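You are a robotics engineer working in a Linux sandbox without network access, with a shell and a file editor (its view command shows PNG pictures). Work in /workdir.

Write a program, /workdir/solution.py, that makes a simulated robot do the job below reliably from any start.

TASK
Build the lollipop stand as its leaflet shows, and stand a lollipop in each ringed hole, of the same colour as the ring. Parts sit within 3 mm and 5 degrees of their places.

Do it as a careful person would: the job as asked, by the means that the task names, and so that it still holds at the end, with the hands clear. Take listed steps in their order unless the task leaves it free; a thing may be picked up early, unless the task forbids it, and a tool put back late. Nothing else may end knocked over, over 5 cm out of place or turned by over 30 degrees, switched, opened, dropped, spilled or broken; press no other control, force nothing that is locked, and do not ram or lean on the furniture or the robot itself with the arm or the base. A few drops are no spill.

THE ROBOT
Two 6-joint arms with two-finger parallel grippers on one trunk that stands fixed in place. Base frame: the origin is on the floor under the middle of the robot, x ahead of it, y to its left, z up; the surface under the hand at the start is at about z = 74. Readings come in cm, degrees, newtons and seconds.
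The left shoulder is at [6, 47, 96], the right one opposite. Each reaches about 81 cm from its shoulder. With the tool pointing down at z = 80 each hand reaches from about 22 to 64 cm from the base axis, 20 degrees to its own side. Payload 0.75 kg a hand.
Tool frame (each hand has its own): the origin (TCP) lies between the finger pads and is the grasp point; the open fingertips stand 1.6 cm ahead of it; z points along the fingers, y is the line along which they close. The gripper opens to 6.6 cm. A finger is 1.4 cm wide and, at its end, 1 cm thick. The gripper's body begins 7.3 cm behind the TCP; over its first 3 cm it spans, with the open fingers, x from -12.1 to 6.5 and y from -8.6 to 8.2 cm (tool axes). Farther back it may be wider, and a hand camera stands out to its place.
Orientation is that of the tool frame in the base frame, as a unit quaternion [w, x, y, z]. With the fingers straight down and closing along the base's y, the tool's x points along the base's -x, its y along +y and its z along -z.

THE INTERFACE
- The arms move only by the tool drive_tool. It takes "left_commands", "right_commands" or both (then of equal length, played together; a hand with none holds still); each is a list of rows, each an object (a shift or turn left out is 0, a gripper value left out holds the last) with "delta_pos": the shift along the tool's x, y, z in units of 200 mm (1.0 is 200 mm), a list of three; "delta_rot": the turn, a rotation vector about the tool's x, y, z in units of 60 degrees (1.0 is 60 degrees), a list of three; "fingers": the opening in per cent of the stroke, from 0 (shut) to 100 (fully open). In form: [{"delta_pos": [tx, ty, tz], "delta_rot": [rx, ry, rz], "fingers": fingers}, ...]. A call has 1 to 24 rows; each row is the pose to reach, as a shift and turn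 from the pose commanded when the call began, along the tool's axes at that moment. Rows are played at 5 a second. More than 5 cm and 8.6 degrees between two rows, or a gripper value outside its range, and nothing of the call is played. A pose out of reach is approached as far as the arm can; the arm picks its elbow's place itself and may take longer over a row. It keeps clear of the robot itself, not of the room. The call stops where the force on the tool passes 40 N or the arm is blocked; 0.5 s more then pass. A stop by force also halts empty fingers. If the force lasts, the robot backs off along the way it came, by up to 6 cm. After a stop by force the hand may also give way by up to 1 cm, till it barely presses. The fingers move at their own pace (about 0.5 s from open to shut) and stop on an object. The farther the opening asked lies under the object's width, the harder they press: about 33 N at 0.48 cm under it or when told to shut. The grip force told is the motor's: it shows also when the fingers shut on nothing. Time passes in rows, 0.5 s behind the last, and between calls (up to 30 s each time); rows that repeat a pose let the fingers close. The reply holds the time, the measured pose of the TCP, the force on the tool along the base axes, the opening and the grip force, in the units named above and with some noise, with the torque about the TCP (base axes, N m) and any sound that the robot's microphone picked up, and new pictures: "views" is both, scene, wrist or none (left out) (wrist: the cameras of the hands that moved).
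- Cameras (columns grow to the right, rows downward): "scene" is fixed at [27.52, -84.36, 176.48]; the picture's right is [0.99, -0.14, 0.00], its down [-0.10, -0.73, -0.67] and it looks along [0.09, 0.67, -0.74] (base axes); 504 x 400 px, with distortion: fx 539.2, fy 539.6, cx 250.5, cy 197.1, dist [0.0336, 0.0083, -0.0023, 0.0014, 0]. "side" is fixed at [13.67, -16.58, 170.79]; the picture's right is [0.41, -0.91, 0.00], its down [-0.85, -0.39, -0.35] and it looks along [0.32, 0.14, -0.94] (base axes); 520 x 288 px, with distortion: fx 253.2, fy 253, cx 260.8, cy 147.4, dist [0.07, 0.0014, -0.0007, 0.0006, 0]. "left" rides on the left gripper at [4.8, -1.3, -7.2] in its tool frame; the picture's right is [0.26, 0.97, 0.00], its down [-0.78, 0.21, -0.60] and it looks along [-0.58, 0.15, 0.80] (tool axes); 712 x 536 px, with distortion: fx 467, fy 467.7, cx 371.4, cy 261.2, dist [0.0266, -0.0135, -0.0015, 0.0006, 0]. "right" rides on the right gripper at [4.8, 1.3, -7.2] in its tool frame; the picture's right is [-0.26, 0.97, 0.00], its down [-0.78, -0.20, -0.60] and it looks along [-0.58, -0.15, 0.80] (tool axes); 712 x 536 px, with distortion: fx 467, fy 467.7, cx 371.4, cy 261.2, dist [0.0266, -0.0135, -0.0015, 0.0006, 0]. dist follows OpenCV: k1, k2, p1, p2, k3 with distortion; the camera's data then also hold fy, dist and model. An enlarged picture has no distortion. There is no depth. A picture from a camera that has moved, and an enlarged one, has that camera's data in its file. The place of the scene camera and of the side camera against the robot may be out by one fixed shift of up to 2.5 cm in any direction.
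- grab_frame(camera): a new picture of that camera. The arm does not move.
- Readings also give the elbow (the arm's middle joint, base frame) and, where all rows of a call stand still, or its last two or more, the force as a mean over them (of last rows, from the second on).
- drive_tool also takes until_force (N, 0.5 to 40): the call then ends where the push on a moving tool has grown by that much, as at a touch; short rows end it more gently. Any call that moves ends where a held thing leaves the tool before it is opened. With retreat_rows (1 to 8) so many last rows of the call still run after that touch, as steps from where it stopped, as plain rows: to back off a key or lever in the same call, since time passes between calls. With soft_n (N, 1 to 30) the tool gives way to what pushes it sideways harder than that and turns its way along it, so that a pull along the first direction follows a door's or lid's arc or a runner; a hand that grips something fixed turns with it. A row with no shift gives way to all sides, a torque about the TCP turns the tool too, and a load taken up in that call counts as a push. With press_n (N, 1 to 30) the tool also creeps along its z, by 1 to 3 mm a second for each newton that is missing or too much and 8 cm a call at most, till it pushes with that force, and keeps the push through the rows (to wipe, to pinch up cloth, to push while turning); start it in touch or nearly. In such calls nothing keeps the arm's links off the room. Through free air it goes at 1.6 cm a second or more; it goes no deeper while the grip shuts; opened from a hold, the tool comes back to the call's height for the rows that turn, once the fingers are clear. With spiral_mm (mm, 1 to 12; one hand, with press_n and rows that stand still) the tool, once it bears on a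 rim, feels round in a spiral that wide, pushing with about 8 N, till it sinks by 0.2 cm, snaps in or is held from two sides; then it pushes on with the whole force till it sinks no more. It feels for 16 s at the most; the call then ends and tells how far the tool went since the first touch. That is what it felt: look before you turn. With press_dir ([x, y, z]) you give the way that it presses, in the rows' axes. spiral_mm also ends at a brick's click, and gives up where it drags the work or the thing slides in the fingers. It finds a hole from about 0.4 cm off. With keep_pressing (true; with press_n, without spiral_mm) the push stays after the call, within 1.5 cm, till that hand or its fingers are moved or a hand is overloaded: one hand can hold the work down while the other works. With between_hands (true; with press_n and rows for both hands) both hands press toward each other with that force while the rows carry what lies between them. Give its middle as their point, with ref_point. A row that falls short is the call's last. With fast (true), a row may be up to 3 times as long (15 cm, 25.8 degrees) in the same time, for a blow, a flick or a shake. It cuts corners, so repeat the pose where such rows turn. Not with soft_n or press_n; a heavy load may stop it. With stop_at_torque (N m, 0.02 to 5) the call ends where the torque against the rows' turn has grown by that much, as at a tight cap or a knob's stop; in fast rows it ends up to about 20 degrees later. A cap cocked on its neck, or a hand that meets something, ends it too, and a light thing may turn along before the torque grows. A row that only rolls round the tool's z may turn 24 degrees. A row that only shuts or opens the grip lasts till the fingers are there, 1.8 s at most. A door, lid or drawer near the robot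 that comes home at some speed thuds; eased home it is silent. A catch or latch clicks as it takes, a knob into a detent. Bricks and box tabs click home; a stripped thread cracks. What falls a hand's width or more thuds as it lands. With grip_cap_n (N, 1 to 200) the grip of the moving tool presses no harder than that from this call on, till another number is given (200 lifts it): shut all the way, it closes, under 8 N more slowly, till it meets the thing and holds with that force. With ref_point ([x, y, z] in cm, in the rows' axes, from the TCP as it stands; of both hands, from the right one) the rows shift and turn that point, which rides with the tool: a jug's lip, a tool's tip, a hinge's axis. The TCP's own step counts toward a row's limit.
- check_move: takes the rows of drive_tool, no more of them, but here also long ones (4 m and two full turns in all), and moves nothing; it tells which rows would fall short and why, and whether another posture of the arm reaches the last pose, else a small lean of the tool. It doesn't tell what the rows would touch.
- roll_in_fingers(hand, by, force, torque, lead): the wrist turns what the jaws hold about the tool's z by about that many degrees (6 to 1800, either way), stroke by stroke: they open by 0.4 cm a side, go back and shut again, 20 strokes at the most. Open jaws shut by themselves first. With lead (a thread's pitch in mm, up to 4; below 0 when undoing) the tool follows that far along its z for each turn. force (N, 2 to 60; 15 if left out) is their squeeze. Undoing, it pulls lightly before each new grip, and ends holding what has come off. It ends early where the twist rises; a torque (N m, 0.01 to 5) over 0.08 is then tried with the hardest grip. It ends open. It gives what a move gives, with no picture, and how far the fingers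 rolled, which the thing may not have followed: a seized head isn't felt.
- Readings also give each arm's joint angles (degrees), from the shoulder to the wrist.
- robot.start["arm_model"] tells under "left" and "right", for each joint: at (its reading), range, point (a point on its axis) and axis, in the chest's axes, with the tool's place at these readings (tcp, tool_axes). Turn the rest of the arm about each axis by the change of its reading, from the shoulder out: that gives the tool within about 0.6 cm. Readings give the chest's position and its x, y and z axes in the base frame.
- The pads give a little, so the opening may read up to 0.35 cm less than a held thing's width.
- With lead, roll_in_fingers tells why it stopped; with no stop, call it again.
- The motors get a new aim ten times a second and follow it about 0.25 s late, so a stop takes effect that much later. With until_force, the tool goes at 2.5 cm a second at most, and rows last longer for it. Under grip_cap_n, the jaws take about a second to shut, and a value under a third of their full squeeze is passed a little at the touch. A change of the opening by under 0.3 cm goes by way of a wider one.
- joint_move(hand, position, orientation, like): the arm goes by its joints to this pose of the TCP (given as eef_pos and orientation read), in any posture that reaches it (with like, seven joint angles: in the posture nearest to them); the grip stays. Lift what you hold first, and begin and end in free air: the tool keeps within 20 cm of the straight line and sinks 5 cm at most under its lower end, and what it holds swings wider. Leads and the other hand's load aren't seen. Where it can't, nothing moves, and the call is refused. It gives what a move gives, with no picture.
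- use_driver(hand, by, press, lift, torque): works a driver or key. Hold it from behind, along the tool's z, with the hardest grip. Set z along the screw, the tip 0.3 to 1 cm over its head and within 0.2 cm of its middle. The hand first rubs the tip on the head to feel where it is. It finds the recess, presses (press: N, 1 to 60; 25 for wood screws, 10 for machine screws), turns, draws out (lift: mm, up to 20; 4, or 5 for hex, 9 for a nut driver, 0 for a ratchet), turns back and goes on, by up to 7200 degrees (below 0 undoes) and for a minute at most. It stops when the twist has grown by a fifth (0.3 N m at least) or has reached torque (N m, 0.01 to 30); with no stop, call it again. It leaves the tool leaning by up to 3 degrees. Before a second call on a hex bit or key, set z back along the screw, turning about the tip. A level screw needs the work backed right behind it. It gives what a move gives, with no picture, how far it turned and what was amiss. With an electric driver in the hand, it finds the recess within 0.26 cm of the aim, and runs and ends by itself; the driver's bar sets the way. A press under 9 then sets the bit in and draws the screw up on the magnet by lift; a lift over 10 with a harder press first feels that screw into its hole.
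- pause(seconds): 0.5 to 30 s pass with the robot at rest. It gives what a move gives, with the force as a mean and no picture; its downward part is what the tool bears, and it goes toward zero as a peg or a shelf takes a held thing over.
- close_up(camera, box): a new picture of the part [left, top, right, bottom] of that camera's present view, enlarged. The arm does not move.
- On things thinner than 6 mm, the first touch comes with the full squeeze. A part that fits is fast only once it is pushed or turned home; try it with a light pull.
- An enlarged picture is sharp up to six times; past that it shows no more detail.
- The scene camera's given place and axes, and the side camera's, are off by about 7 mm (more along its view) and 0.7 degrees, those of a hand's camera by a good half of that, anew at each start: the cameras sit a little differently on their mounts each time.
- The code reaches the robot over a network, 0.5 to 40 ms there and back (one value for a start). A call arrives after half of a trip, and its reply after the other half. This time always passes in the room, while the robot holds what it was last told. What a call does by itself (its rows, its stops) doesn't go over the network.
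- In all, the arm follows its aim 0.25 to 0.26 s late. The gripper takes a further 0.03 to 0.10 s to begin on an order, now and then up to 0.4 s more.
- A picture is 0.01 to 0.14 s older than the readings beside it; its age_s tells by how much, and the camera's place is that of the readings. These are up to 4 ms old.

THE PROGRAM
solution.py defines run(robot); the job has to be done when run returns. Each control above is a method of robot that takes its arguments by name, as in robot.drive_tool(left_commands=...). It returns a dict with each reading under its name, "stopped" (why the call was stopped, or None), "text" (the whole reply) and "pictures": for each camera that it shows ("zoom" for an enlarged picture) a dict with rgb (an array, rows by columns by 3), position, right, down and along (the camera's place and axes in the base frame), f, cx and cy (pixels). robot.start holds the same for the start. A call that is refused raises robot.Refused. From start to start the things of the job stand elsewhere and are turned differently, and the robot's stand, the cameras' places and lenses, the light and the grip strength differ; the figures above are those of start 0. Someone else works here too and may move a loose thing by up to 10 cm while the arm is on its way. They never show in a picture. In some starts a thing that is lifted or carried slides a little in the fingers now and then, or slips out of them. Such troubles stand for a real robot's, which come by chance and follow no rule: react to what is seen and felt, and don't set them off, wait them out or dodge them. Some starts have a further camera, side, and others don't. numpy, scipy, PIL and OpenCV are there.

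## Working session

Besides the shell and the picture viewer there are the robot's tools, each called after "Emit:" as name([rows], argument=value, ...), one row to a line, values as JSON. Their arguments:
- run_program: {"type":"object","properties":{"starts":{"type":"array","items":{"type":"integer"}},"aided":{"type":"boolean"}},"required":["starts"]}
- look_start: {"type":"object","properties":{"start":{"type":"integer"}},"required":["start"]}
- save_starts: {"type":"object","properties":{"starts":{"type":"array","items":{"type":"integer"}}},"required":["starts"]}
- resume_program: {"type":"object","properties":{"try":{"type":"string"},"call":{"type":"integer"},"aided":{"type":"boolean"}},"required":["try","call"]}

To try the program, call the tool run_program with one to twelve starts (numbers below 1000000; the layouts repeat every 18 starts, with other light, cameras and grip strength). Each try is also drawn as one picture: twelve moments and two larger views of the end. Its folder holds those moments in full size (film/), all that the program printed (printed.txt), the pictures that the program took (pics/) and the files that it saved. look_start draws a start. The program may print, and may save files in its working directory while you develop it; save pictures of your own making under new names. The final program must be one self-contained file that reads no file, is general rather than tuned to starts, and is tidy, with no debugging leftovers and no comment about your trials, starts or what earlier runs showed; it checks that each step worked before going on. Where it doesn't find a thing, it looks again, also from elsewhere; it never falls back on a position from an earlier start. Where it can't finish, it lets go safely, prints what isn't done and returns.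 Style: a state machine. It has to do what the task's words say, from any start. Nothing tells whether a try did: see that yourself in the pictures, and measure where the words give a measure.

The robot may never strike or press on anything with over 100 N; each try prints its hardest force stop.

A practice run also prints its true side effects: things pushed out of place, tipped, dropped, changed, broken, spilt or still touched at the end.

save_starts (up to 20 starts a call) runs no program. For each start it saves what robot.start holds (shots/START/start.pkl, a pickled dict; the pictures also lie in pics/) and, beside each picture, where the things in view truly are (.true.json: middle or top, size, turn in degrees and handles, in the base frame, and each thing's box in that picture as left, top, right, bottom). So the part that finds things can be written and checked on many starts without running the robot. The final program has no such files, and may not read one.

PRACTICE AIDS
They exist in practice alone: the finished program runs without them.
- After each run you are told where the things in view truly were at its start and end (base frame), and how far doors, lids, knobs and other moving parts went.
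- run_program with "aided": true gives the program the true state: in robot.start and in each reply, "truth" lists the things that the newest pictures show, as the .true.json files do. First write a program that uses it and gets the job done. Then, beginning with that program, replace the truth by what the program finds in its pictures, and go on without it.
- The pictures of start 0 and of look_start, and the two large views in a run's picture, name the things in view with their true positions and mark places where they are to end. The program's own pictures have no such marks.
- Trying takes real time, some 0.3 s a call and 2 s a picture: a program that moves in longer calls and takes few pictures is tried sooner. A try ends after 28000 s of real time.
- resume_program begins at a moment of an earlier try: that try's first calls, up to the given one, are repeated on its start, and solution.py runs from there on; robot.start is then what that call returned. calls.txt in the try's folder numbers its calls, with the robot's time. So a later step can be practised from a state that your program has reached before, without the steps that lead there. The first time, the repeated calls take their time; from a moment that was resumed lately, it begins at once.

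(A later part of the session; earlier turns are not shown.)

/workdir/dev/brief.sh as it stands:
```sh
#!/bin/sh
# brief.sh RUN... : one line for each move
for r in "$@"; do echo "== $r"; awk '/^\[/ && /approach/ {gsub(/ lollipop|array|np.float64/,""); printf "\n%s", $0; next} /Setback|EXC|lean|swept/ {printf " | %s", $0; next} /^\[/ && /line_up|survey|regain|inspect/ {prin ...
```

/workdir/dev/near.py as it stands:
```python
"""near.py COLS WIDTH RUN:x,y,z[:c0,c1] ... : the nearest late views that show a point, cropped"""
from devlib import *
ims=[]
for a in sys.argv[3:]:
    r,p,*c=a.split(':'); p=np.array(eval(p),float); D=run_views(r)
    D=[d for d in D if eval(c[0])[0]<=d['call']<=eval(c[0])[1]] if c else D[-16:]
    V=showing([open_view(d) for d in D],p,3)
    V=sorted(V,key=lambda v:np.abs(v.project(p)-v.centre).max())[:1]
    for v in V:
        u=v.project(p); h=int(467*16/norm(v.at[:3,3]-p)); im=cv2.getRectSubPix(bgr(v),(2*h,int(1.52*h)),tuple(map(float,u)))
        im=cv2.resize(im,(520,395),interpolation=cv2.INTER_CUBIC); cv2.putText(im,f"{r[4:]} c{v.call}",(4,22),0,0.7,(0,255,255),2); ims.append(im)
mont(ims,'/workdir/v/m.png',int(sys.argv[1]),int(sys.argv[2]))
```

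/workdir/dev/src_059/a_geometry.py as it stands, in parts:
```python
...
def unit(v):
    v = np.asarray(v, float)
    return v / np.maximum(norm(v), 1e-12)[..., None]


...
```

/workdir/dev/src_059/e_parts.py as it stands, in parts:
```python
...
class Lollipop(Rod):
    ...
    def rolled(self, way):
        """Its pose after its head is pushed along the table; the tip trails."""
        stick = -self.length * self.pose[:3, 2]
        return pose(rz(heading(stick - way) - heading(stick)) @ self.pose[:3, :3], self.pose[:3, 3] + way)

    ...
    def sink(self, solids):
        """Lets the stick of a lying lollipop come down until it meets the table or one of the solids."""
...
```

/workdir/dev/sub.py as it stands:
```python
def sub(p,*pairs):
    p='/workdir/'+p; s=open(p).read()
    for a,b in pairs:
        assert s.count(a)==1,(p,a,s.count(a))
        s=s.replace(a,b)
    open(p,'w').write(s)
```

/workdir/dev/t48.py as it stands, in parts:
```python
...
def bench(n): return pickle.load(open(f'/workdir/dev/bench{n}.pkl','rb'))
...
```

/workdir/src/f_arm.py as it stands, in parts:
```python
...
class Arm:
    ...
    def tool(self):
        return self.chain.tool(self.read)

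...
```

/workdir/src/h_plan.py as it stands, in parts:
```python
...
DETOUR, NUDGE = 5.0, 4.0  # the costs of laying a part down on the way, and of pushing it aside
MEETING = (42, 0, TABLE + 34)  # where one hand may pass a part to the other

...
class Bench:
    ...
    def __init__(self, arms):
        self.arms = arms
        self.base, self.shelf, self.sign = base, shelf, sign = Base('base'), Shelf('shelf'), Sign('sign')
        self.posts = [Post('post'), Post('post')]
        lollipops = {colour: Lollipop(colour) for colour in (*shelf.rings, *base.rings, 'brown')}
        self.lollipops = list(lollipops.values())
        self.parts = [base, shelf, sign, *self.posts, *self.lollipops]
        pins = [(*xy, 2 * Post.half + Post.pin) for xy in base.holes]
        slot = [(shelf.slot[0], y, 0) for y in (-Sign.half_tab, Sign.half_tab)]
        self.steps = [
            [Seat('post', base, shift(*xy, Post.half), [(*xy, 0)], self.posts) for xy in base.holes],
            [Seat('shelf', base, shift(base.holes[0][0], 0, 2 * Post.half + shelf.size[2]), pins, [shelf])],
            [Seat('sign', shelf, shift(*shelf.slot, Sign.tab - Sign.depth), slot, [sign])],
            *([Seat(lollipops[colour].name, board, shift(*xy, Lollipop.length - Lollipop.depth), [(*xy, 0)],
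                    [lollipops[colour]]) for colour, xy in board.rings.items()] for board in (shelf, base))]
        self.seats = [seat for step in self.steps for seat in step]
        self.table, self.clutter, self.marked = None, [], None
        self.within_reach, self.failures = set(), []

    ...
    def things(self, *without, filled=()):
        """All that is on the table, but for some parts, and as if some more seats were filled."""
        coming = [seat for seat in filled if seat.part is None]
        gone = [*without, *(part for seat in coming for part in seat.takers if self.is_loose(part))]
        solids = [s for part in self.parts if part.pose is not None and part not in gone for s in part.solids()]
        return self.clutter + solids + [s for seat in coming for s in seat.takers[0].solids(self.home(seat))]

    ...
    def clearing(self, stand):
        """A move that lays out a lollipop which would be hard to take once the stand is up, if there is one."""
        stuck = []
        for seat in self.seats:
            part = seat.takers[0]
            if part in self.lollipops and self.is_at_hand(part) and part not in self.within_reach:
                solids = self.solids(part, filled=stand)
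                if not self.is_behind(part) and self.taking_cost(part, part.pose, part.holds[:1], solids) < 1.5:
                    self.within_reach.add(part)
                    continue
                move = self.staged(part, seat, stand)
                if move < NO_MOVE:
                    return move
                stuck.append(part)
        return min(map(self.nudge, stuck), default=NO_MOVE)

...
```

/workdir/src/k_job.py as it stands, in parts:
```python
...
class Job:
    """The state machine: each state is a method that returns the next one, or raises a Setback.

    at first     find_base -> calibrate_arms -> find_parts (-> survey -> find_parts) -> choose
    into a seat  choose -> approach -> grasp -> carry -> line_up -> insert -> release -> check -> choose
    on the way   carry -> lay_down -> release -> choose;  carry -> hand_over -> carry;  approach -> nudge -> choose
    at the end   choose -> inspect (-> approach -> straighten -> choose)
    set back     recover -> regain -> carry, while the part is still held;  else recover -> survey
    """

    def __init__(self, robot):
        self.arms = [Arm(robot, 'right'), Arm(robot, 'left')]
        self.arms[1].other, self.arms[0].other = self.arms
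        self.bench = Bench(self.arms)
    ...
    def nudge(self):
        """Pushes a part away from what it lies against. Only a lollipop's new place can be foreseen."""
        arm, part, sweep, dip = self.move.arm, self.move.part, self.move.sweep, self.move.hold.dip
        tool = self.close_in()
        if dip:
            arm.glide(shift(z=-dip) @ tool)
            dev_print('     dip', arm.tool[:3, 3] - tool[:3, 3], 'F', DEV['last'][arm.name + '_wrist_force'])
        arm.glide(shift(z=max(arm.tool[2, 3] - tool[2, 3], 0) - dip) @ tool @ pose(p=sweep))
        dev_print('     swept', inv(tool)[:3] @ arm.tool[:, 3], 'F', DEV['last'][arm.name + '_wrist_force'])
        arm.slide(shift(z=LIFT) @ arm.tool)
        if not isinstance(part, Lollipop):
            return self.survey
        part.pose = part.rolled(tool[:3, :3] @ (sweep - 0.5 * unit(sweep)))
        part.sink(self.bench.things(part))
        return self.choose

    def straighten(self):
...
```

Emit:
run_program(starts=[210,211,212,213,214,215,216,217,218,219], aided=false)

```text
start 210: the program ran to its end; ended at 804 s after 336 calls; force stops 0; side effects: none; picture: runs/065_start210/film.png
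truly, at the start (base frame, cm): stand post middle [41.1, -16.9, 79.5], turned -123.0 degrees; stand post middle [37.3, -22.8, 79.5], turned -123.0 degrees; stand shelf middle [31.6, 0.0, 74.9], turned -94.0 degrees; lollipop sign middle [47.0, -24.8, 80.7], turned -123.0 degrees; purple lollipop middle [31.5, 21.5, 74.9], turned -142.0 degrees; blue lollipop middle [57.0, 33.0, 74.9], turned -50.0 degrees; pink lollipop middle [34.6, 31.4, 74.9], turned -77.0 degrees; red lollipop middle [42.4, 33.1, 74.9], turned 72.0 degrees; yellow lollipop middle [69.1, 29.3, 74.9], turned 118.0 degrees; green lollipop middle [57.7, -1.5, 74.9], turned -142.0 degrees; orange lollipop middle [31.0, 15.4, 74.9], turned -138.0 degrees; brown lollipop middle [43.4, 19.7, 78.8], turned -129.0 degrees; folded orange t-shirt middle [47.0, 49.5, 77.1], turned -89.0 degrees; lollipop holder middle [46.8, 23.0, 75.0], turned -90.0 degrees; folded orange t-shirt middle [47.3, 49.9, 75.0], turned -91.0 degrees; stand base middle [46.8, 1.5, 75.3], turned -90.0 degrees
truly, at the end (base frame, cm): stand post middle [50.3, -7.1, 80.1], turned -75.0 degrees; stand post middle [50.3, 10.1, 80.1], turned -102.0 degrees; stand shelf middle [50.2, 1.5, 84.5], turned -90.0 degrees; lollipop sign middle [51.6, 1.5, 90.1], turned -90.0 degrees; purple lollipop middle [49.1, 6.5, 88.4], turned 91.0 degrees; blue lollipop middle [49.6, 1.2, 88.4], turned 77.0 degrees; pink lollipop middle [49.5, -3.2, 88.4], turned 81.0 degrees; red lollipop middle [43.0, 8.9, 79.2], turned 64.0 degrees; yellow lollipop middle [43.2, 3.9, 79.2], turned 43.0 degrees; green lollipop middle [43.2, -0.9, 79.2], turned 90.0 degrees; orange lollipop middle [43.3, -6.0, 79.2], turned 60.0 degrees; folded orange t-shirt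 middle [46.7, 49.4, 77.1], turned -88.0 degrees; green toffee middle [38.5, -53.1, 75.2], turned -106.0 degrees; green toffee middle [37.1, -48.1, 75.2], turned 77.0 degrees; purple toffee middle [36.5, -57.7, 75.2], turned 168.0 degrees; purple toffee middle [37.0, -43.0, 75.2], turned 172.0 degrees
[336 804s] The stand is built and filled.
filled 11
[336 804s] real 797 s, cpu 49 s

start 211: the program ran to its end; ended at 833 s after 337 calls; force stops 0; side effects: none; picture: runs/065_start211/film.png
truly, at the start (base frame, cm): stand post middle [33.6, -30.5, 79.5], turned -70.0 degrees; stand post middle [36.0, -37.1, 79.5], turned -70.0 degrees; stand shelf middle [35.3, -4.7, 74.9], turned -94.0 degrees; lollipop sign middle [43.5, -30.7, 80.7], turned -70.0 degrees; purple lollipop middle [60.1, 7.2, 75.3], turned -59.0 degrees; blue lollipop middle [36.5, 23.0, 74.9], turned 81.0 degrees; pink lollipop middle [30.9, 13.3, 74.9], turned -12.0 degrees; red lollipop middle [46.6, 24.4, 74.9], turned -19.0 degrees; yellow lollipop middle [64.4, 17.5, 74.9], turned 104.0 degrees; green lollipop middle [63.5, 26.7, 74.9], turned 164.0 degrees; orange lollipop middle [30.6, 24.2, 74.9], turned 40.0 degrees; brown lollipop middle [43.4, 9.7, 78.8], turned -129.0 degrees; lollipop holder middle [46.8, 13.0, 75.0], turned -90.0 degrees; folded orange t-shirt middle [47.0, 39.5, 77.1], turned -89.0 degrees; folded orange t-shirt middle [47.3, 39.9, 75.0], turned -91.0 degrees; stand base middle [46.8, -8.5, 75.3], turned -90.0 degrees
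truly, at the end (base frame, cm): stand post middle [50.3, -17.1, 80.1], turned 38.0 degrees; stand post middle [50.3, 0.1, 80.1], turned 48.0 degrees; stand shelf middle [50.3, -8.4, 84.5], turned -90.0 degrees; lollipop sign middle [51.6, -8.4, 90.1], turned -90.0 degrees; purple lollipop middle [49.2, -3.2, 88.4], turned 82.0 degrees; blue lollipop middle [49.8, -8.6, 88.4], turned 69.0 degrees; pink lollipop middle [49.8, -13.2, 88.4], turned 85.0 degrees; red lollipop middle [43.2, -1.2, 79.2], turned 65.0 degrees; yellow lollipop middle [43.2, -5.9, 79.2], turned 79.0 degrees; green lollipop middle [42.9, -11.0, 79.2], turned 95.0 degrees; orange lollipop middle [43.3, -16.1, 79.2], turned 48.0 degrees; purple toffee middle [37.0, -53.0, 75.2], turned 172.0 degrees; green toffee middle [38.5, -47.5, 75.2], turned -89.0 degrees; green toffee middle [37.1, -58.1, 75.2], turned 77.0 degrees; folded orange t-shirt middle [47.0, 39.5, 77.1], turned -89.0 degrees; green toffee middle [44.5, -53.7, 75.2], turned -96.0 degrees
[337 834s] The stand is built and filled.
filled 11
[337 834s] real 810 s, cpu 52 s

start 212: the program ran to its end; ended at 805 s after 329 calls; force stops 0; side effects: none; picture: runs/065_start212/film.png
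truly, at the start (base frame, cm): stand post middle [40.3, -26.9, 79.5], turned -109.0 degrees; stand post middle [38.0, -33.5, 79.5], turned -109.0 degrees; stand shelf middle [30.3, -9.5, 74.9], turned -90.0 degrees; lollipop sign middle [47.8, -33.3, 80.7], turned -109.0 degrees; purple lollipop middle [46.8, 20.4, 74.9], turned 113.0 degrees; blue lollipop middle [37.1, -3.1, 74.9], turned -24.0 degrees; pink lollipop middle [58.6, 0.1, 74.9], turned -175.0 degrees; red lollipop middle [71.6, 18.6, 74.9], turned -158.0 degrees; yellow lollipop middle [42.9, 24.1, 74.9], turned -92.0 degrees; green lollipop middle [30.7, 9.8, 74.9], turned 178.0 degrees; orange lollipop middle [58.4, -4.6, 74.9], turned 71.0 degrees; brown lollipop middle [43.4, 9.7, 78.8], turned -129.0 degrees; stand base middle [46.8, -8.5, 75.3], turned -90.0 degrees; lollipop holder middle [46.8, 13.0, 75.0], turned -90.0 degrees; parts holder middle [43.4, -31.7, 75.0], turned -109.0 degrees; green toffee middle [38.5, -47.5, 75.2], turned -89.0 degrees
truly, at the end (base frame, cm): stand post middle [50.3, 0.1, 80.1], turned -43.0 degrees; stand post middle [50.3, -17.1, 80.1], turned 1.0 degrees; stand shelf middle [50.3, -8.5, 84.5], turned -90.0 degrees; lollipop sign middle [51.5, -8.5, 90.1], turned -90.0 degrees; purple lollipop middle [49.3, -3.5, 88.4], turned 114.0 degrees; blue lollipop middle [49.2, -8.8, 88.4], turned 92.0 degrees; pink lollipop middle [49.7, -13.4, 88.4], turned 74.0 degrees; red lollipop middle [43.3, -0.9, 79.2], turned 80.0 degrees; yellow lollipop middle [43.2, -6.1, 79.2], turned 63.0 degrees; green lollipop middle [43.3, -11.1, 79.2], turned 51.0 degrees; orange lollipop middle [43.1, -15.9, 79.2], turned 100.0 degrees; purple toffee middle [37.0, -53.0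, 75.2], turned 172.0 degrees; green toffee middle [38.5, -47.5, 75.2], turned -89.0 degrees; green toffee middle [37.1, -58.1, 75.2], turned 77.0 degrees; green toffee middle [44.5, -53.7, 75.2], turned -96.0 degrees; purple toffee middle [46.4, -49.0, 75.2], turned -11.0 degrees
[329 805s] The stand is built and filled.
filled 11
[329 805s] real 742 s, cpu 47 s

start 213: the program ran to its end; ended at 781 s after 316 calls; force stops 0; side effects: none; picture: runs/065_start213/film.png
truly, at the start (base frame, cm): stand post middle [43.8, -29.1, 79.5], turned -82.0 degrees; stand post middle [44.8, -36.1, 79.5], turned -82.0 degrees; stand shelf middle [34.1, -18.8, 74.9], turned 77.0 degrees; lollipop sign middle [53.5, -31.3, 80.7], turned -82.0 degrees; purple lollipop middle [52.9, 22.9, 74.9], turned 115.0 degrees; blue lollipop middle [33.2, 0.9, 74.9], turned -27.0 degrees; pink lollipop middle [34.8, 22.6, 74.9], turned -105.0 degrees; red lollipop middle [41.3, 23.3, 74.9], turned 76.0 degrees; yellow lollipop middle [58.3, -12.0, 74.9], turned 144.0 degrees; green lollipop middle [65.3, 17.8, 74.9], turned 142.0 degrees; orange lollipop middle [30.7, 20.6, 74.9], turned -93.0 degrees; brown lollipop middle [43.4, 9.7, 78.8], turned -129.0 degrees; stand base middle [46.8, -8.5, 75.3], turned -90.0 degrees; lollipop holder middle [46.8, 13.0, 75.0], turned -90.0 degrees; parts holder middle [48.8, -32.0, 75.0], turned -82.0 degrees; folded orange t-shirt middle [47.0, 39.5, 77.1], turned -89.0 degrees
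truly, at the end (base frame, cm): stand post middle [50.3, 0.1, 80.1], turned -33.0 degrees; stand post middle [50.3, -17.1, 80.1], turned 38.0 degrees; stand shelf middle [50.3, -8.6, 84.5], turned -90.0 degrees; lollipop sign middle [52.0, -8.6, 90.1], turned -90.0 degrees; purple lollipop middle [49.5, -3.2, 88.4], turned 77.0 degrees; blue lollipop middle [49.5, -8.6, 88.4], turned 92.0 degrees; pink lollipop middle [49.7, -13.3, 88.4], turned 88.0 degrees; red lollipop middle [43.3, -1.0, 79.2], turned 68.0 degrees; yellow lollipop middle [43.1, -5.9, 79.2], turned 91.0 degrees; green lollipop middle [43.3, -11.0, 79.2], turned 73.0 degrees; orange lollipop middle [43.0, -15.8, 79.2], turned 48.0 degrees; purple toffee middle [37.0, -53.0, 75.2], turned 172.0 degrees; green toffee middle [38.5, -47.5, 75.2], turned -89.0 degrees; green toffee middle [37.1, -58.1, 75.2], turned 77.0 degrees; green toffee middle [44.5, -53.7, 75.2], turned -96.0 degrees; purple toffee middle [46.4, -49.0, 75.2], turned -11.0 degrees
[316 781s] The stand is built and filled.
filled 11
[316 781s] real 748 s, cpu 47 s

start 214: the program ran to its end; ended at 861 s after 343 calls; force stops 0; side effects: none; picture: runs/065_start214/film.png
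truly, at the start (base frame, cm): stand post middle [42.8, -26.9, 79.5], turned -98.0 degrees; stand post middle [41.9, -33.9, 79.5], turned -98.0 degrees; stand shelf middle [32.8, -11.0, 74.9], turned -96.0 degrees; lollipop sign middle [51.5, -31.7, 80.7], turned -98.0 degrees; purple lollipop middle [59.2, -6.9, 75.0], turned -90.0 degrees; blue lollipop middle [31.3, 21.2, 74.9], turned -45.0 degrees; pink lollipop middle [45.3, 24.4, 74.9], turned -160.0 degrees; red lollipop middle [31.4, 7.2, 74.9], turned -33.0 degrees; yellow lollipop middle [52.6, 24.2, 74.9], turned -146.0 degrees; green lollipop middle [58.7, -16.2, 74.9], turned 162.0 degrees; orange lollipop middle [66.0, 22.7, 74.9], turned -142.0 degrees; stand base middle [46.8, -8.5, 75.3], turned -90.0 degrees; parts holder middle [46.8, -31.0, 75.0], turned -98.0 degrees; brown lollipop middle [43.4, 9.7, 78.8], turned -129.0 degrees; folded orange t-shirt middle [47.0, 39.5, 77.1], turned -89.0 degrees; lollipop holder middle [46.8, 13.0, 75.0], turned -90.0 degrees
truly, at the end (base frame, cm): stand post middle [50.3, 0.1, 80.1], turned 1.0 degrees; stand post middle [50.3, -17.1, 80.1], turned 102.0 degrees; stand shelf middle [50.3, -8.5, 84.5], turned -90.0 degrees; lollipop sign middle [51.5, -8.5, 90.1], turned -90.0 degrees; purple lollipop middle [49.7, -3.2, 88.4], turned 92.0 degrees; blue lollipop middle [49.3, -8.2, 88.4], turned 50.0 degrees; pink lollipop middle [49.7, -13.5, 88.4], turned 68.0 degrees; red lollipop middle [43.3, -1.0, 79.2], turned 63.0 degrees; yellow lollipop middle [43.3, -6.1, 79.2], turned 70.0 degrees; green lollipop middle [43.3, -11.0, 79.2], turned 51.0 degrees; orange lollipop middle [43.2, -16.1, 79.2], turned 31.0 degrees; purple toffee middle [37.0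, -53.0, 75.2], turned 172.0 degrees; green toffee middle [38.5, -47.5, 75.2], turned -89.0 degrees; green toffee middle [37.1, -58.1, 75.2], turned 77.0 degrees; green toffee middle [44.5, -53.7, 75.2], turned -96.0 degrees; purple toffee middle [46.4, -49.0, 75.2], turned -11.0 degrees
[343 860s] The stand is built and filled.
filled 11
[343 860s] real 850 s, cpu 58 s

start 215: the program ran to its end; ended at 1016 s after 413 calls; force stops 0; side effects: none; picture: runs/065_start215/film.png
truly, at the start (base frame, cm): stand post middle [45.3, -25.9, 79.5], turned -91.0 degrees; stand post middle [45.2, -32.9, 79.5], turned -91.0 degrees; stand shelf middle [32.3, -9.8, 74.9], turned -97.0 degrees; lollipop sign middle [54.5, -29.6, 80.7], turned -91.0 degrees; purple lollipop middle [68.1, 22.9, 74.9], turned 35.0 degrees; blue lollipop middle [43.1, 23.4, 74.9], turned -116.0 degrees; pink lollipop middle [57.0, -7.3, 74.9], turned 158.0 degrees; red lollipop middle [43.4, 24.9, 75.2], turned -160.0 degrees; yellow lollipop middle [34.1, 24.5, 74.9], turned -107.0 degrees; green lollipop middle [57.2, -13.0, 74.9], turned -39.0 degrees; orange lollipop middle [54.3, 8.5, 74.9], turned 165.0 degrees; brown lollipop middle [38.0, 8.8, 78.8], turned -129.0 degrees; lollipop holder middle [41.4, 12.1, 75.0], turned -90.0 degrees; folded orange t-shirt middle [47.0, 39.5, 77.1], turned -89.0 degrees; purple toffee middle [36.5, -67.7, 75.2], turned 168.0 degrees; green toffee middle [37.3, -74.0, 75.2], turned 99.0 degrees
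truly, at the end (base frame, cm): stand post middle [50.3, 0.1, 80.1], turned -43.0 degrees; stand post middle [50.3, -17.1, 80.1], turned -51.0 degrees; stand shelf middle [50.3, -8.4, 84.5], turned -90.0 degrees; lollipop sign middle [51.5, -8.5, 90.1], turned -90.0 degrees; purple lollipop middle [49.4, -3.1, 88.4], turned 79.0 degrees; blue lollipop middle [49.1, -8.4, 88.4], turned 72.0 degrees; pink lollipop middle [49.7, -13.7, 88.4], turned 87.0 degrees; red lollipop middle [43.3, -1.1, 79.2], turned 126.0 degrees; yellow lollipop middle [43.4, -6.0, 79.2], turned 59.0 degrees; green lollipop middle [43.1, -10.8, 79.2], turned 107.0 degrees; orange lollipop middle [43.0, -16.2, 79.2], turned -138.0 degrees; purple toffee middle [37.0, -53.0, 75.2], turned 172.0 degrees; green toffee middle [38.5, -47.5, 75.2], turned -89.0 degrees; green toffee middle [37.1, -58.1, 75.2], turned 77.0 degrees; green toffee middle [44.5, -53.7, 75.2], turned -96.0 degrees; purple toffee middle [46.4, -49.0, 75.2], turned -11.0 degrees
[257 630s] Setback: the orange lollipop is not where it was.
[342 834s] Setback: the orange lollipop is not where it was.
[413 1016s] The stand is built and filled.
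filled 11
[413 1016s] real 909 s, cpu 73 s

start 216: the program ran to its end; ended at 793 s after 318 calls; force stops 0; side effects: none; picture: runs/065_start216/film.png
truly, at the start (base frame, cm): stand post middle [49.1, -21.3, 79.5], turned -83.0 degrees; stand post middle [49.9, -28.3, 79.5], turned -83.0 degrees; stand shelf middle [37.3, -27.2, 74.9], turned -76.0 degrees; lollipop sign middle [58.7, -23.7, 80.7], turned -83.0 degrees; purple lollipop middle [50.0, 28.0, 74.9], turned -96.0 degrees; blue lollipop middle [36.4, 24.6, 74.9], turned -91.0 degrees; pink lollipop middle [66.7, 29.2, 74.9], turned -139.0 degrees; red lollipop middle [37.8, 27.6, 74.9], turned 121.0 degrees; yellow lollipop middle [66.0, 21.8, 74.9], turned -108.0 degrees; green lollipop middle [54.9, 34.6, 74.9], turned -76.0 degrees; orange lollipop middle [31.9, 11.4, 74.9], turned 176.0 degrees; brown lollipop middle [43.4, 14.7, 78.8], turned -129.0 degrees; stand base middle [46.8, -3.5, 75.3], turned -90.0 degrees; lollipop holder middle [46.8, 18.0, 75.0], turned -90.0 degrees; parts holder middle [54.0, -24.3, 75.0], turned -83.0 degrees; green toffee middle [38.5, -42.5, 75.2], turned -89.0 degrees
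truly, at the end (base frame, cm): stand post middle [50.3, 5.1, 80.1], turned -14.0 degrees; stand post middle [50.3, -12.1, 80.1], turned -22.0 degrees; stand shelf middle [50.2, -3.5, 84.5], turned -90.0 degrees; lollipop sign middle [51.5, -3.6, 90.1], turned -90.0 degrees; purple lollipop middle [49.2, 1.6, 88.4], turned 88.0 degrees; blue lollipop middle [49.1, -3.4, 88.4], turned 96.0 degrees; pink lollipop middle [49.4, -8.5, 88.4], turned 90.0 degrees; red lollipop middle [43.3, 4.1, 79.2], turned 117.0 degrees; yellow lollipop middle [43.0, -0.8, 79.2], turned 60.0 degrees; green lollipop middle [43.1, -5.8, 79.2], turned -47.0 degrees; orange lollipop middle [43.2, -10.9, 79.2], turned 101.0 degrees; green toffee middle [37.1, -53.1, 75.2], turned 77.0 degrees; purple toffee middle [37.0, -48.0, 75.2], turned 172.0 degrees; folded orange t-shirt middle [47.0, 44.6, 77.1], turned -89.0 degrees; green toffee middle [44.5, -48.7, 75.2], turned -96.0 degrees; purple toffee middle [44.9, -53.9, 75.2], turned 134.0 degrees
[318 794s] The stand is built and filled.
filled 11
[318 794s] real 784 s, cpu 51 s

start 217: the program ran to its end; ended at 772 s after 314 calls; force stops 0; side effects: none; picture: runs/065_start217/film.png
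truly, at the start (base frame, cm): stand post middle [36.7, -20.5, 79.5], turned -76.0 degrees; stand post middle [38.4, -27.3, 79.5], turned -76.0 degrees; stand shelf middle [35.2, -0.7, 74.9], turned -89.0 degrees; lollipop sign middle [46.5, -21.7, 80.7], turned -76.0 degrees; purple lollipop middle [57.9, -11.2, 74.9], turned -27.0 degrees; blue lollipop middle [38.0, 32.1, 74.9], turned -123.0 degrees; pink lollipop middle [49.8, 33.8, 74.9], turned -108.0 degrees; red lollipop middle [64.0, 30.9, 74.9], turned -22.0 degrees; yellow lollipop middle [55.3, 13.6, 74.9], turned 75.0 degrees; green lollipop middle [32.4, 14.5, 74.9], turned -135.0 degrees; orange lollipop middle [32.8, 22.9, 76.0], turned -88.0 degrees; brown lollipop middle [43.4, 19.7, 78.8], turned -129.0 degrees; lollipop holder middle [46.8, 23.0, 75.0], turned -90.0 degrees; stand base middle [46.8, 1.5, 75.3], turned -90.0 degrees; parts holder middle [41.9, -22.8, 75.0], turned -76.0 degrees; folded orange t-shirt middle [47.0, 49.5, 77.1], turned -89.0 degrees
truly, at the end (base frame, cm): stand post middle [50.3, 10.1, 80.1], turned 15.0 degrees; stand post middle [50.3, -7.1, 80.1], turned -144.0 degrees; stand shelf middle [50.3, 1.5, 84.5], turned -90.0 degrees; lollipop sign middle [51.7, 1.6, 90.1], turned -90.0 degrees; purple lollipop middle [49.2, 6.4, 88.4], turned 118.0 degrees; blue lollipop middle [49.9, 1.4, 88.4], turned 92.0 degrees; pink lollipop middle [49.5, -3.8, 88.4], turned 82.0 degrees; red lollipop middle [43.1, 9.2, 79.2], turned -47.0 degrees; yellow lollipop middle [42.9, 4.1, 79.2], turned 63.0 degrees; green lollipop middle [42.9, -0.9, 79.2], turned 80.0 degrees; orange lollipop middle [42.9, -5.8, 79.2], turned -119.0 degrees; green toffee middle [37.1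, -48.1, 75.2], turned 77.0 degrees; folded orange t-shirt middle [47.0, 49.5, 77.1], turned -89.0 degrees; green toffee middle [38.5, -53.1, 75.2], turned -106.0 degrees; purple toffee middle [36.5, -57.7, 75.2], turned 168.0 degrees; purple toffee middle [37.0, -43.0, 75.2], turned 172.0 degrees
[314 772s] The stand is built and filled.
filled 11
[314 772s] real 755 s, cpu 49 s

start 218: the program ran to its end; ended at 844 s after 343 calls; force stops 0; side effects: none; picture: runs/065_start218/film.png
truly, at the start (base frame, cm): stand post middle [48.7, -29.6, 79.5], turned -94.0 degrees; stand post middle [48.1, -36.5, 79.5], turned -94.0 degrees; stand shelf middle [34.3, -15.3, 74.9], turned 89.0 degrees; lollipop sign middle [57.6, -33.8, 80.7], turned -94.0 degrees; purple lollipop middle [28.7, 18.9, 74.7], turned 70.0 degrees; blue lollipop middle [46.6, 23.1, 74.9], turned -115.0 degrees; pink lollipop middle [60.7, 13.5, 74.9], turned 175.0 degrees; red lollipop middle [65.6, 23.5, 74.9], turned 12.0 degrees; yellow lollipop middle [33.5, 24.5, 74.9], turned 87.0 degrees; green lollipop middle [59.5, -2.8, 74.9], turned -148.0 degrees; orange lollipop middle [30.8, 5.9, 74.9], turned 178.0 degrees; brown lollipop middle [43.4, 9.7, 78.8], turned -129.0 degrees; lollipop holder middle [46.8, 13.0, 75.0], turned -90.0 degrees; folded orange t-shirt middle [47.0, 39.5, 77.1], turned -89.0 degrees; stand base middle [46.8, -8.5, 75.3], turned -90.0 degrees; folded orange t-shirt middle [47.3, 39.9, 75.0], turned -91.0 degrees
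truly, at the end (base frame, cm): stand post middle [50.3, 0.1, 80.1], turned -15.0 degrees; stand post middle [50.3, -17.1, 80.1], turned 165.0 degrees; stand shelf middle [50.3, -8.5, 84.5], turned -90.0 degrees; lollipop sign middle [51.7, -8.4, 90.1], turned -90.0 degrees; purple lollipop middle [49.8, -3.3, 88.4], turned 77.0 degrees; blue lollipop middle [49.7, -8.8, 88.4], turned 69.0 degrees; pink lollipop middle [49.8, -13.2, 88.4], turned 158.0 degrees; red lollipop middle [43.2, -0.9, 79.2], turned 93.0 degrees; yellow lollipop middle [43.2, -6.1, 79.2], turned 66.0 degrees; green lollipop middle [43.3, -11.2, 79.2], turned 61.0 degrees; orange lollipop middle [43.0, -15.8, 79.2], turned 49.0 degrees; purple toffee middle [37.0, -53.0, 75.2], turned 172.0 degrees; green toffee middle [38.5, -47.5, 75.2], turned -89.0 degrees; green toffee middle [37.1, -58.1, 75.2], turned 77.0 degrees; folded orange t-shirt middle [47.0, 39.5, 77.1], turned -89.0 degrees; green toffee middle [44.5, -53.7, 75.2], turned -96.0 degrees
[343 844s] The stand is built and filled.
filled 11
[343 844s] real 830 s, cpu 56 s

start 219: the program ran to its end; ended at 845 s after 342 calls; force stops 0; side effects: none; picture: runs/065_start219/film.png
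truly, at the start (base frame, cm): stand post middle [44.5, -22.7, 79.5], turned -105.0 degrees; stand post middle [42.7, -29.5, 79.5], turned -105.0 degrees; stand shelf middle [29.3, -3.5, 74.9], turned -90.0 degrees; lollipop sign middle [52.5, -28.5, 80.7], turned -105.0 degrees; purple lollipop middle [51.9, 8.7, 74.9], turned -78.0 degrees; blue lollipop middle [28.5, 11.7, 74.9], turned 60.0 degrees; pink lollipop middle [47.4, 25.9, 74.9], turned 111.0 degrees; red lollipop middle [38.4, 21.3, 78.8], turned -176.0 degrees; yellow lollipop middle [37.9, 26.6, 74.9], turned -95.0 degrees; green lollipop middle [54.3, 0.6, 74.9], turned -53.0 degrees; orange lollipop middle [30.3, -22.4, 74.9], turned 117.0 degrees; brown lollipop middle [38.4, 14.7, 78.8], turned -129.0 degrees; stand base middle [41.8, -3.5, 75.3], turned -90.0 degrees; parts holder middle [47.9, -27.3, 75.0], turned -105.0 degrees; lollipop holder middle [41.8, 18.0, 75.0], turned -90.0 degrees; green toffee middle [33.5, -42.5, 75.2], turned -89.0 degrees
truly, at the end (base frame, cm): stand post middle [45.3, 5.1, 80.1], turned -5.0 degrees; stand post middle [45.3, -12.1, 80.1], turned 25.0 degrees; stand shelf middle [45.3, -3.5, 84.5], turned -90.0 degrees; lollipop sign middle [46.7, -3.4, 90.1], turned -90.0 degrees; purple lollipop middle [44.1, 1.6, 88.4], turned -164.0 degrees; blue lollipop middle [44.8, -3.3, 88.4], turned 88.0 degrees; pink lollipop middle [44.9, -8.4, 88.4], turned 77.0 degrees; red lollipop middle [38.1, 3.9, 79.2], turned -76.0 degrees; yellow lollipop middle [38.2, -1.0, 79.2], turned 51.0 degrees; green lollipop middle [38.1, -6.1, 79.2], turned 44.0 degrees; orange lollipop middle [38.1, -10.9, 79.2], turned 46.0 degrees; folded orange t-shirt middle [42.0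, 44.5, 77.1], turned -89.0 degrees; green toffee middle [39.5, -48.7, 75.2], turned -96.0 degrees; purple toffee middle [32.0, -48.0, 75.2], turned 172.0 degrees; purple toffee middle [39.9, -53.9, 75.2], turned 134.0 degrees; green toffee middle [32.1, -53.1, 75.2], turned 77.0 degrees
[342 845s] The stand is built and filled.
filled 11
[342 845s] real 806 s, cpu 50 s
```

```bash
cd /workdir && dev/brief.sh 065_start215 | grep -n "orange\|nudge"; grep -A1 "find_parts" runs/065_start215/log.txt | grep -o "orange \[[^]]*\]"; for r in runs/065_*; do grep -c "] nudge" $r/log.txt; done | tr '\n' ' '; cd dev; rm -f ../v/m.png; python3 near.py 3 460 065_start215:56,10,75:0,36 065_start215:56,10,75:60,74 065_start215:56,10,75:250,258 065_start215:56,10,75:258,278 065_start215:56,10,75:330,339 065_start215:56,10,75:343,365
```

```text
6:[79 210s] approach ('orange', 'left', 6.5, ([57.83, 13.2 ]), 'nudge[ 0. -3.5 0. ]') | swept [ 0.15 -3.44 -0.25] F [-4.0, 2.4, 3.2]
15:[253 619s] approach ('orange', 'left', 6.9, ([34.99, -7.16]), 'h0') | Setback: the orange lollipop is not where it was. survey
19:[331 801s] approach ('orange', 'left', 6.8, ([58.36, 11.6 ]), 'nudge[ 0. -3.5 0. ]') | swept [ 0.47 -3.38 -0.24] F [-4.1, 1.3, 3.8]
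20:[338 823s] approach ('orange', 'left', 9.0, ([ 32.45, -17.22]), 'h0') | Setback: the orange lollipop is not where it was. survey
21:[362 879s] approach ('orange', 'left', 11.8, ([29.92, 2.79]), 'h2')
22:[373 907s] approach ('orange', 'right', 0.8, 'seat', 'h0') line_up inspect | lean [np.float64(4.85708247844417)]
orange [55.2 11.7 75.4]
orange [55.8 10.1 75.4]
orange [56.7  8.8 75.4]
0 1 0 0 0 2 0 0 1 0 
```

View /workdir/v/m.png

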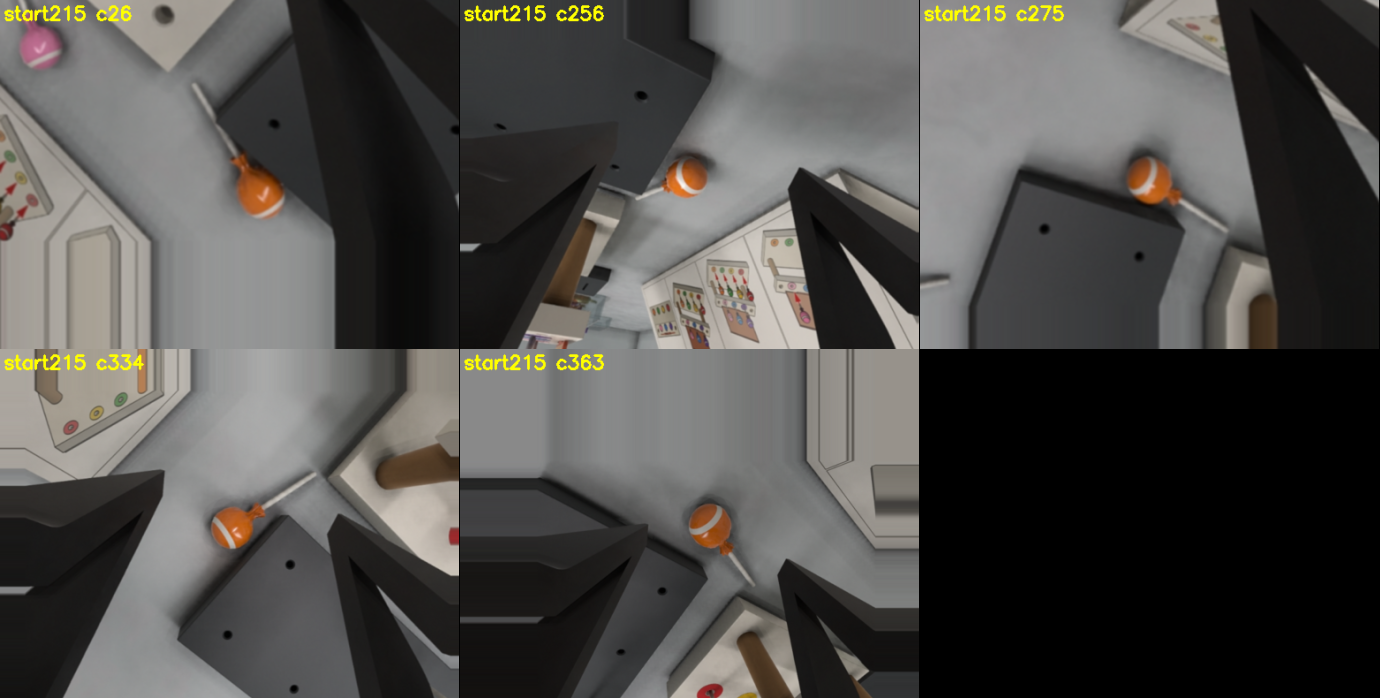

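```bash
cd /workdir/dev && PYTHONPATH=. python3 - <<'E'
import os; os.chdir('/workdir')
from sub import sub
sub('src/k_job.py',
("""        \"\"\"Pushes a part away from what it lies against. Only a lollipop's new place can be foreseen.\"\"\"
""","""        \"\"\"Pushes a part away from what it lies against, and then looks where it has got to.\"\"\"
"""),
("""        if not isinstance(part, Lollipop):
            return self.survey
        part.pose = part.rolled(tool[:3, :3] @ (sweep - 0.5 * unit(sweep)))
        part.sink(self.bench.things(part))
        return self.choose
""","""        self.bench.nudged.append(part)
        return self.survey
"""),
("carry -> hand_over -> carry;  approach -> nudge -> choose","carry -> hand_over -> carry;  approach -> nudge -> survey"))
sub('src/h_plan.py',
("self.within_reach, self.failures = set(), []","self.within_reach, self.nudged, self.failures = set(), [], []"),
("""                stuck.append(part)
""","""                if self.nudged.count(part) < MOST_NUDGES:
                    stuck.append(part)
"""),
("MEETING = (42,","MOST_NUDGES = 3  # for a lollipop, before the stand is built\nMEETING = (42,"))
E
cd ..; dev/build.sh dev/stop2.py; for n in 220 233 251 269 287; do echo $n $((n%18)); done; grep -l "] nudge" runs/05[3-9]*/log.txt runs/06*/log.txt | sed 's/.*start//; s/\/.*//' | awk '{print $1%18}' | sort -n | uniq -c
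```

```text
220 4
233 17
251 17
269 17
287 17
      3 2
      1 5
      5 11
      3 13
      3 15
      3 17
```

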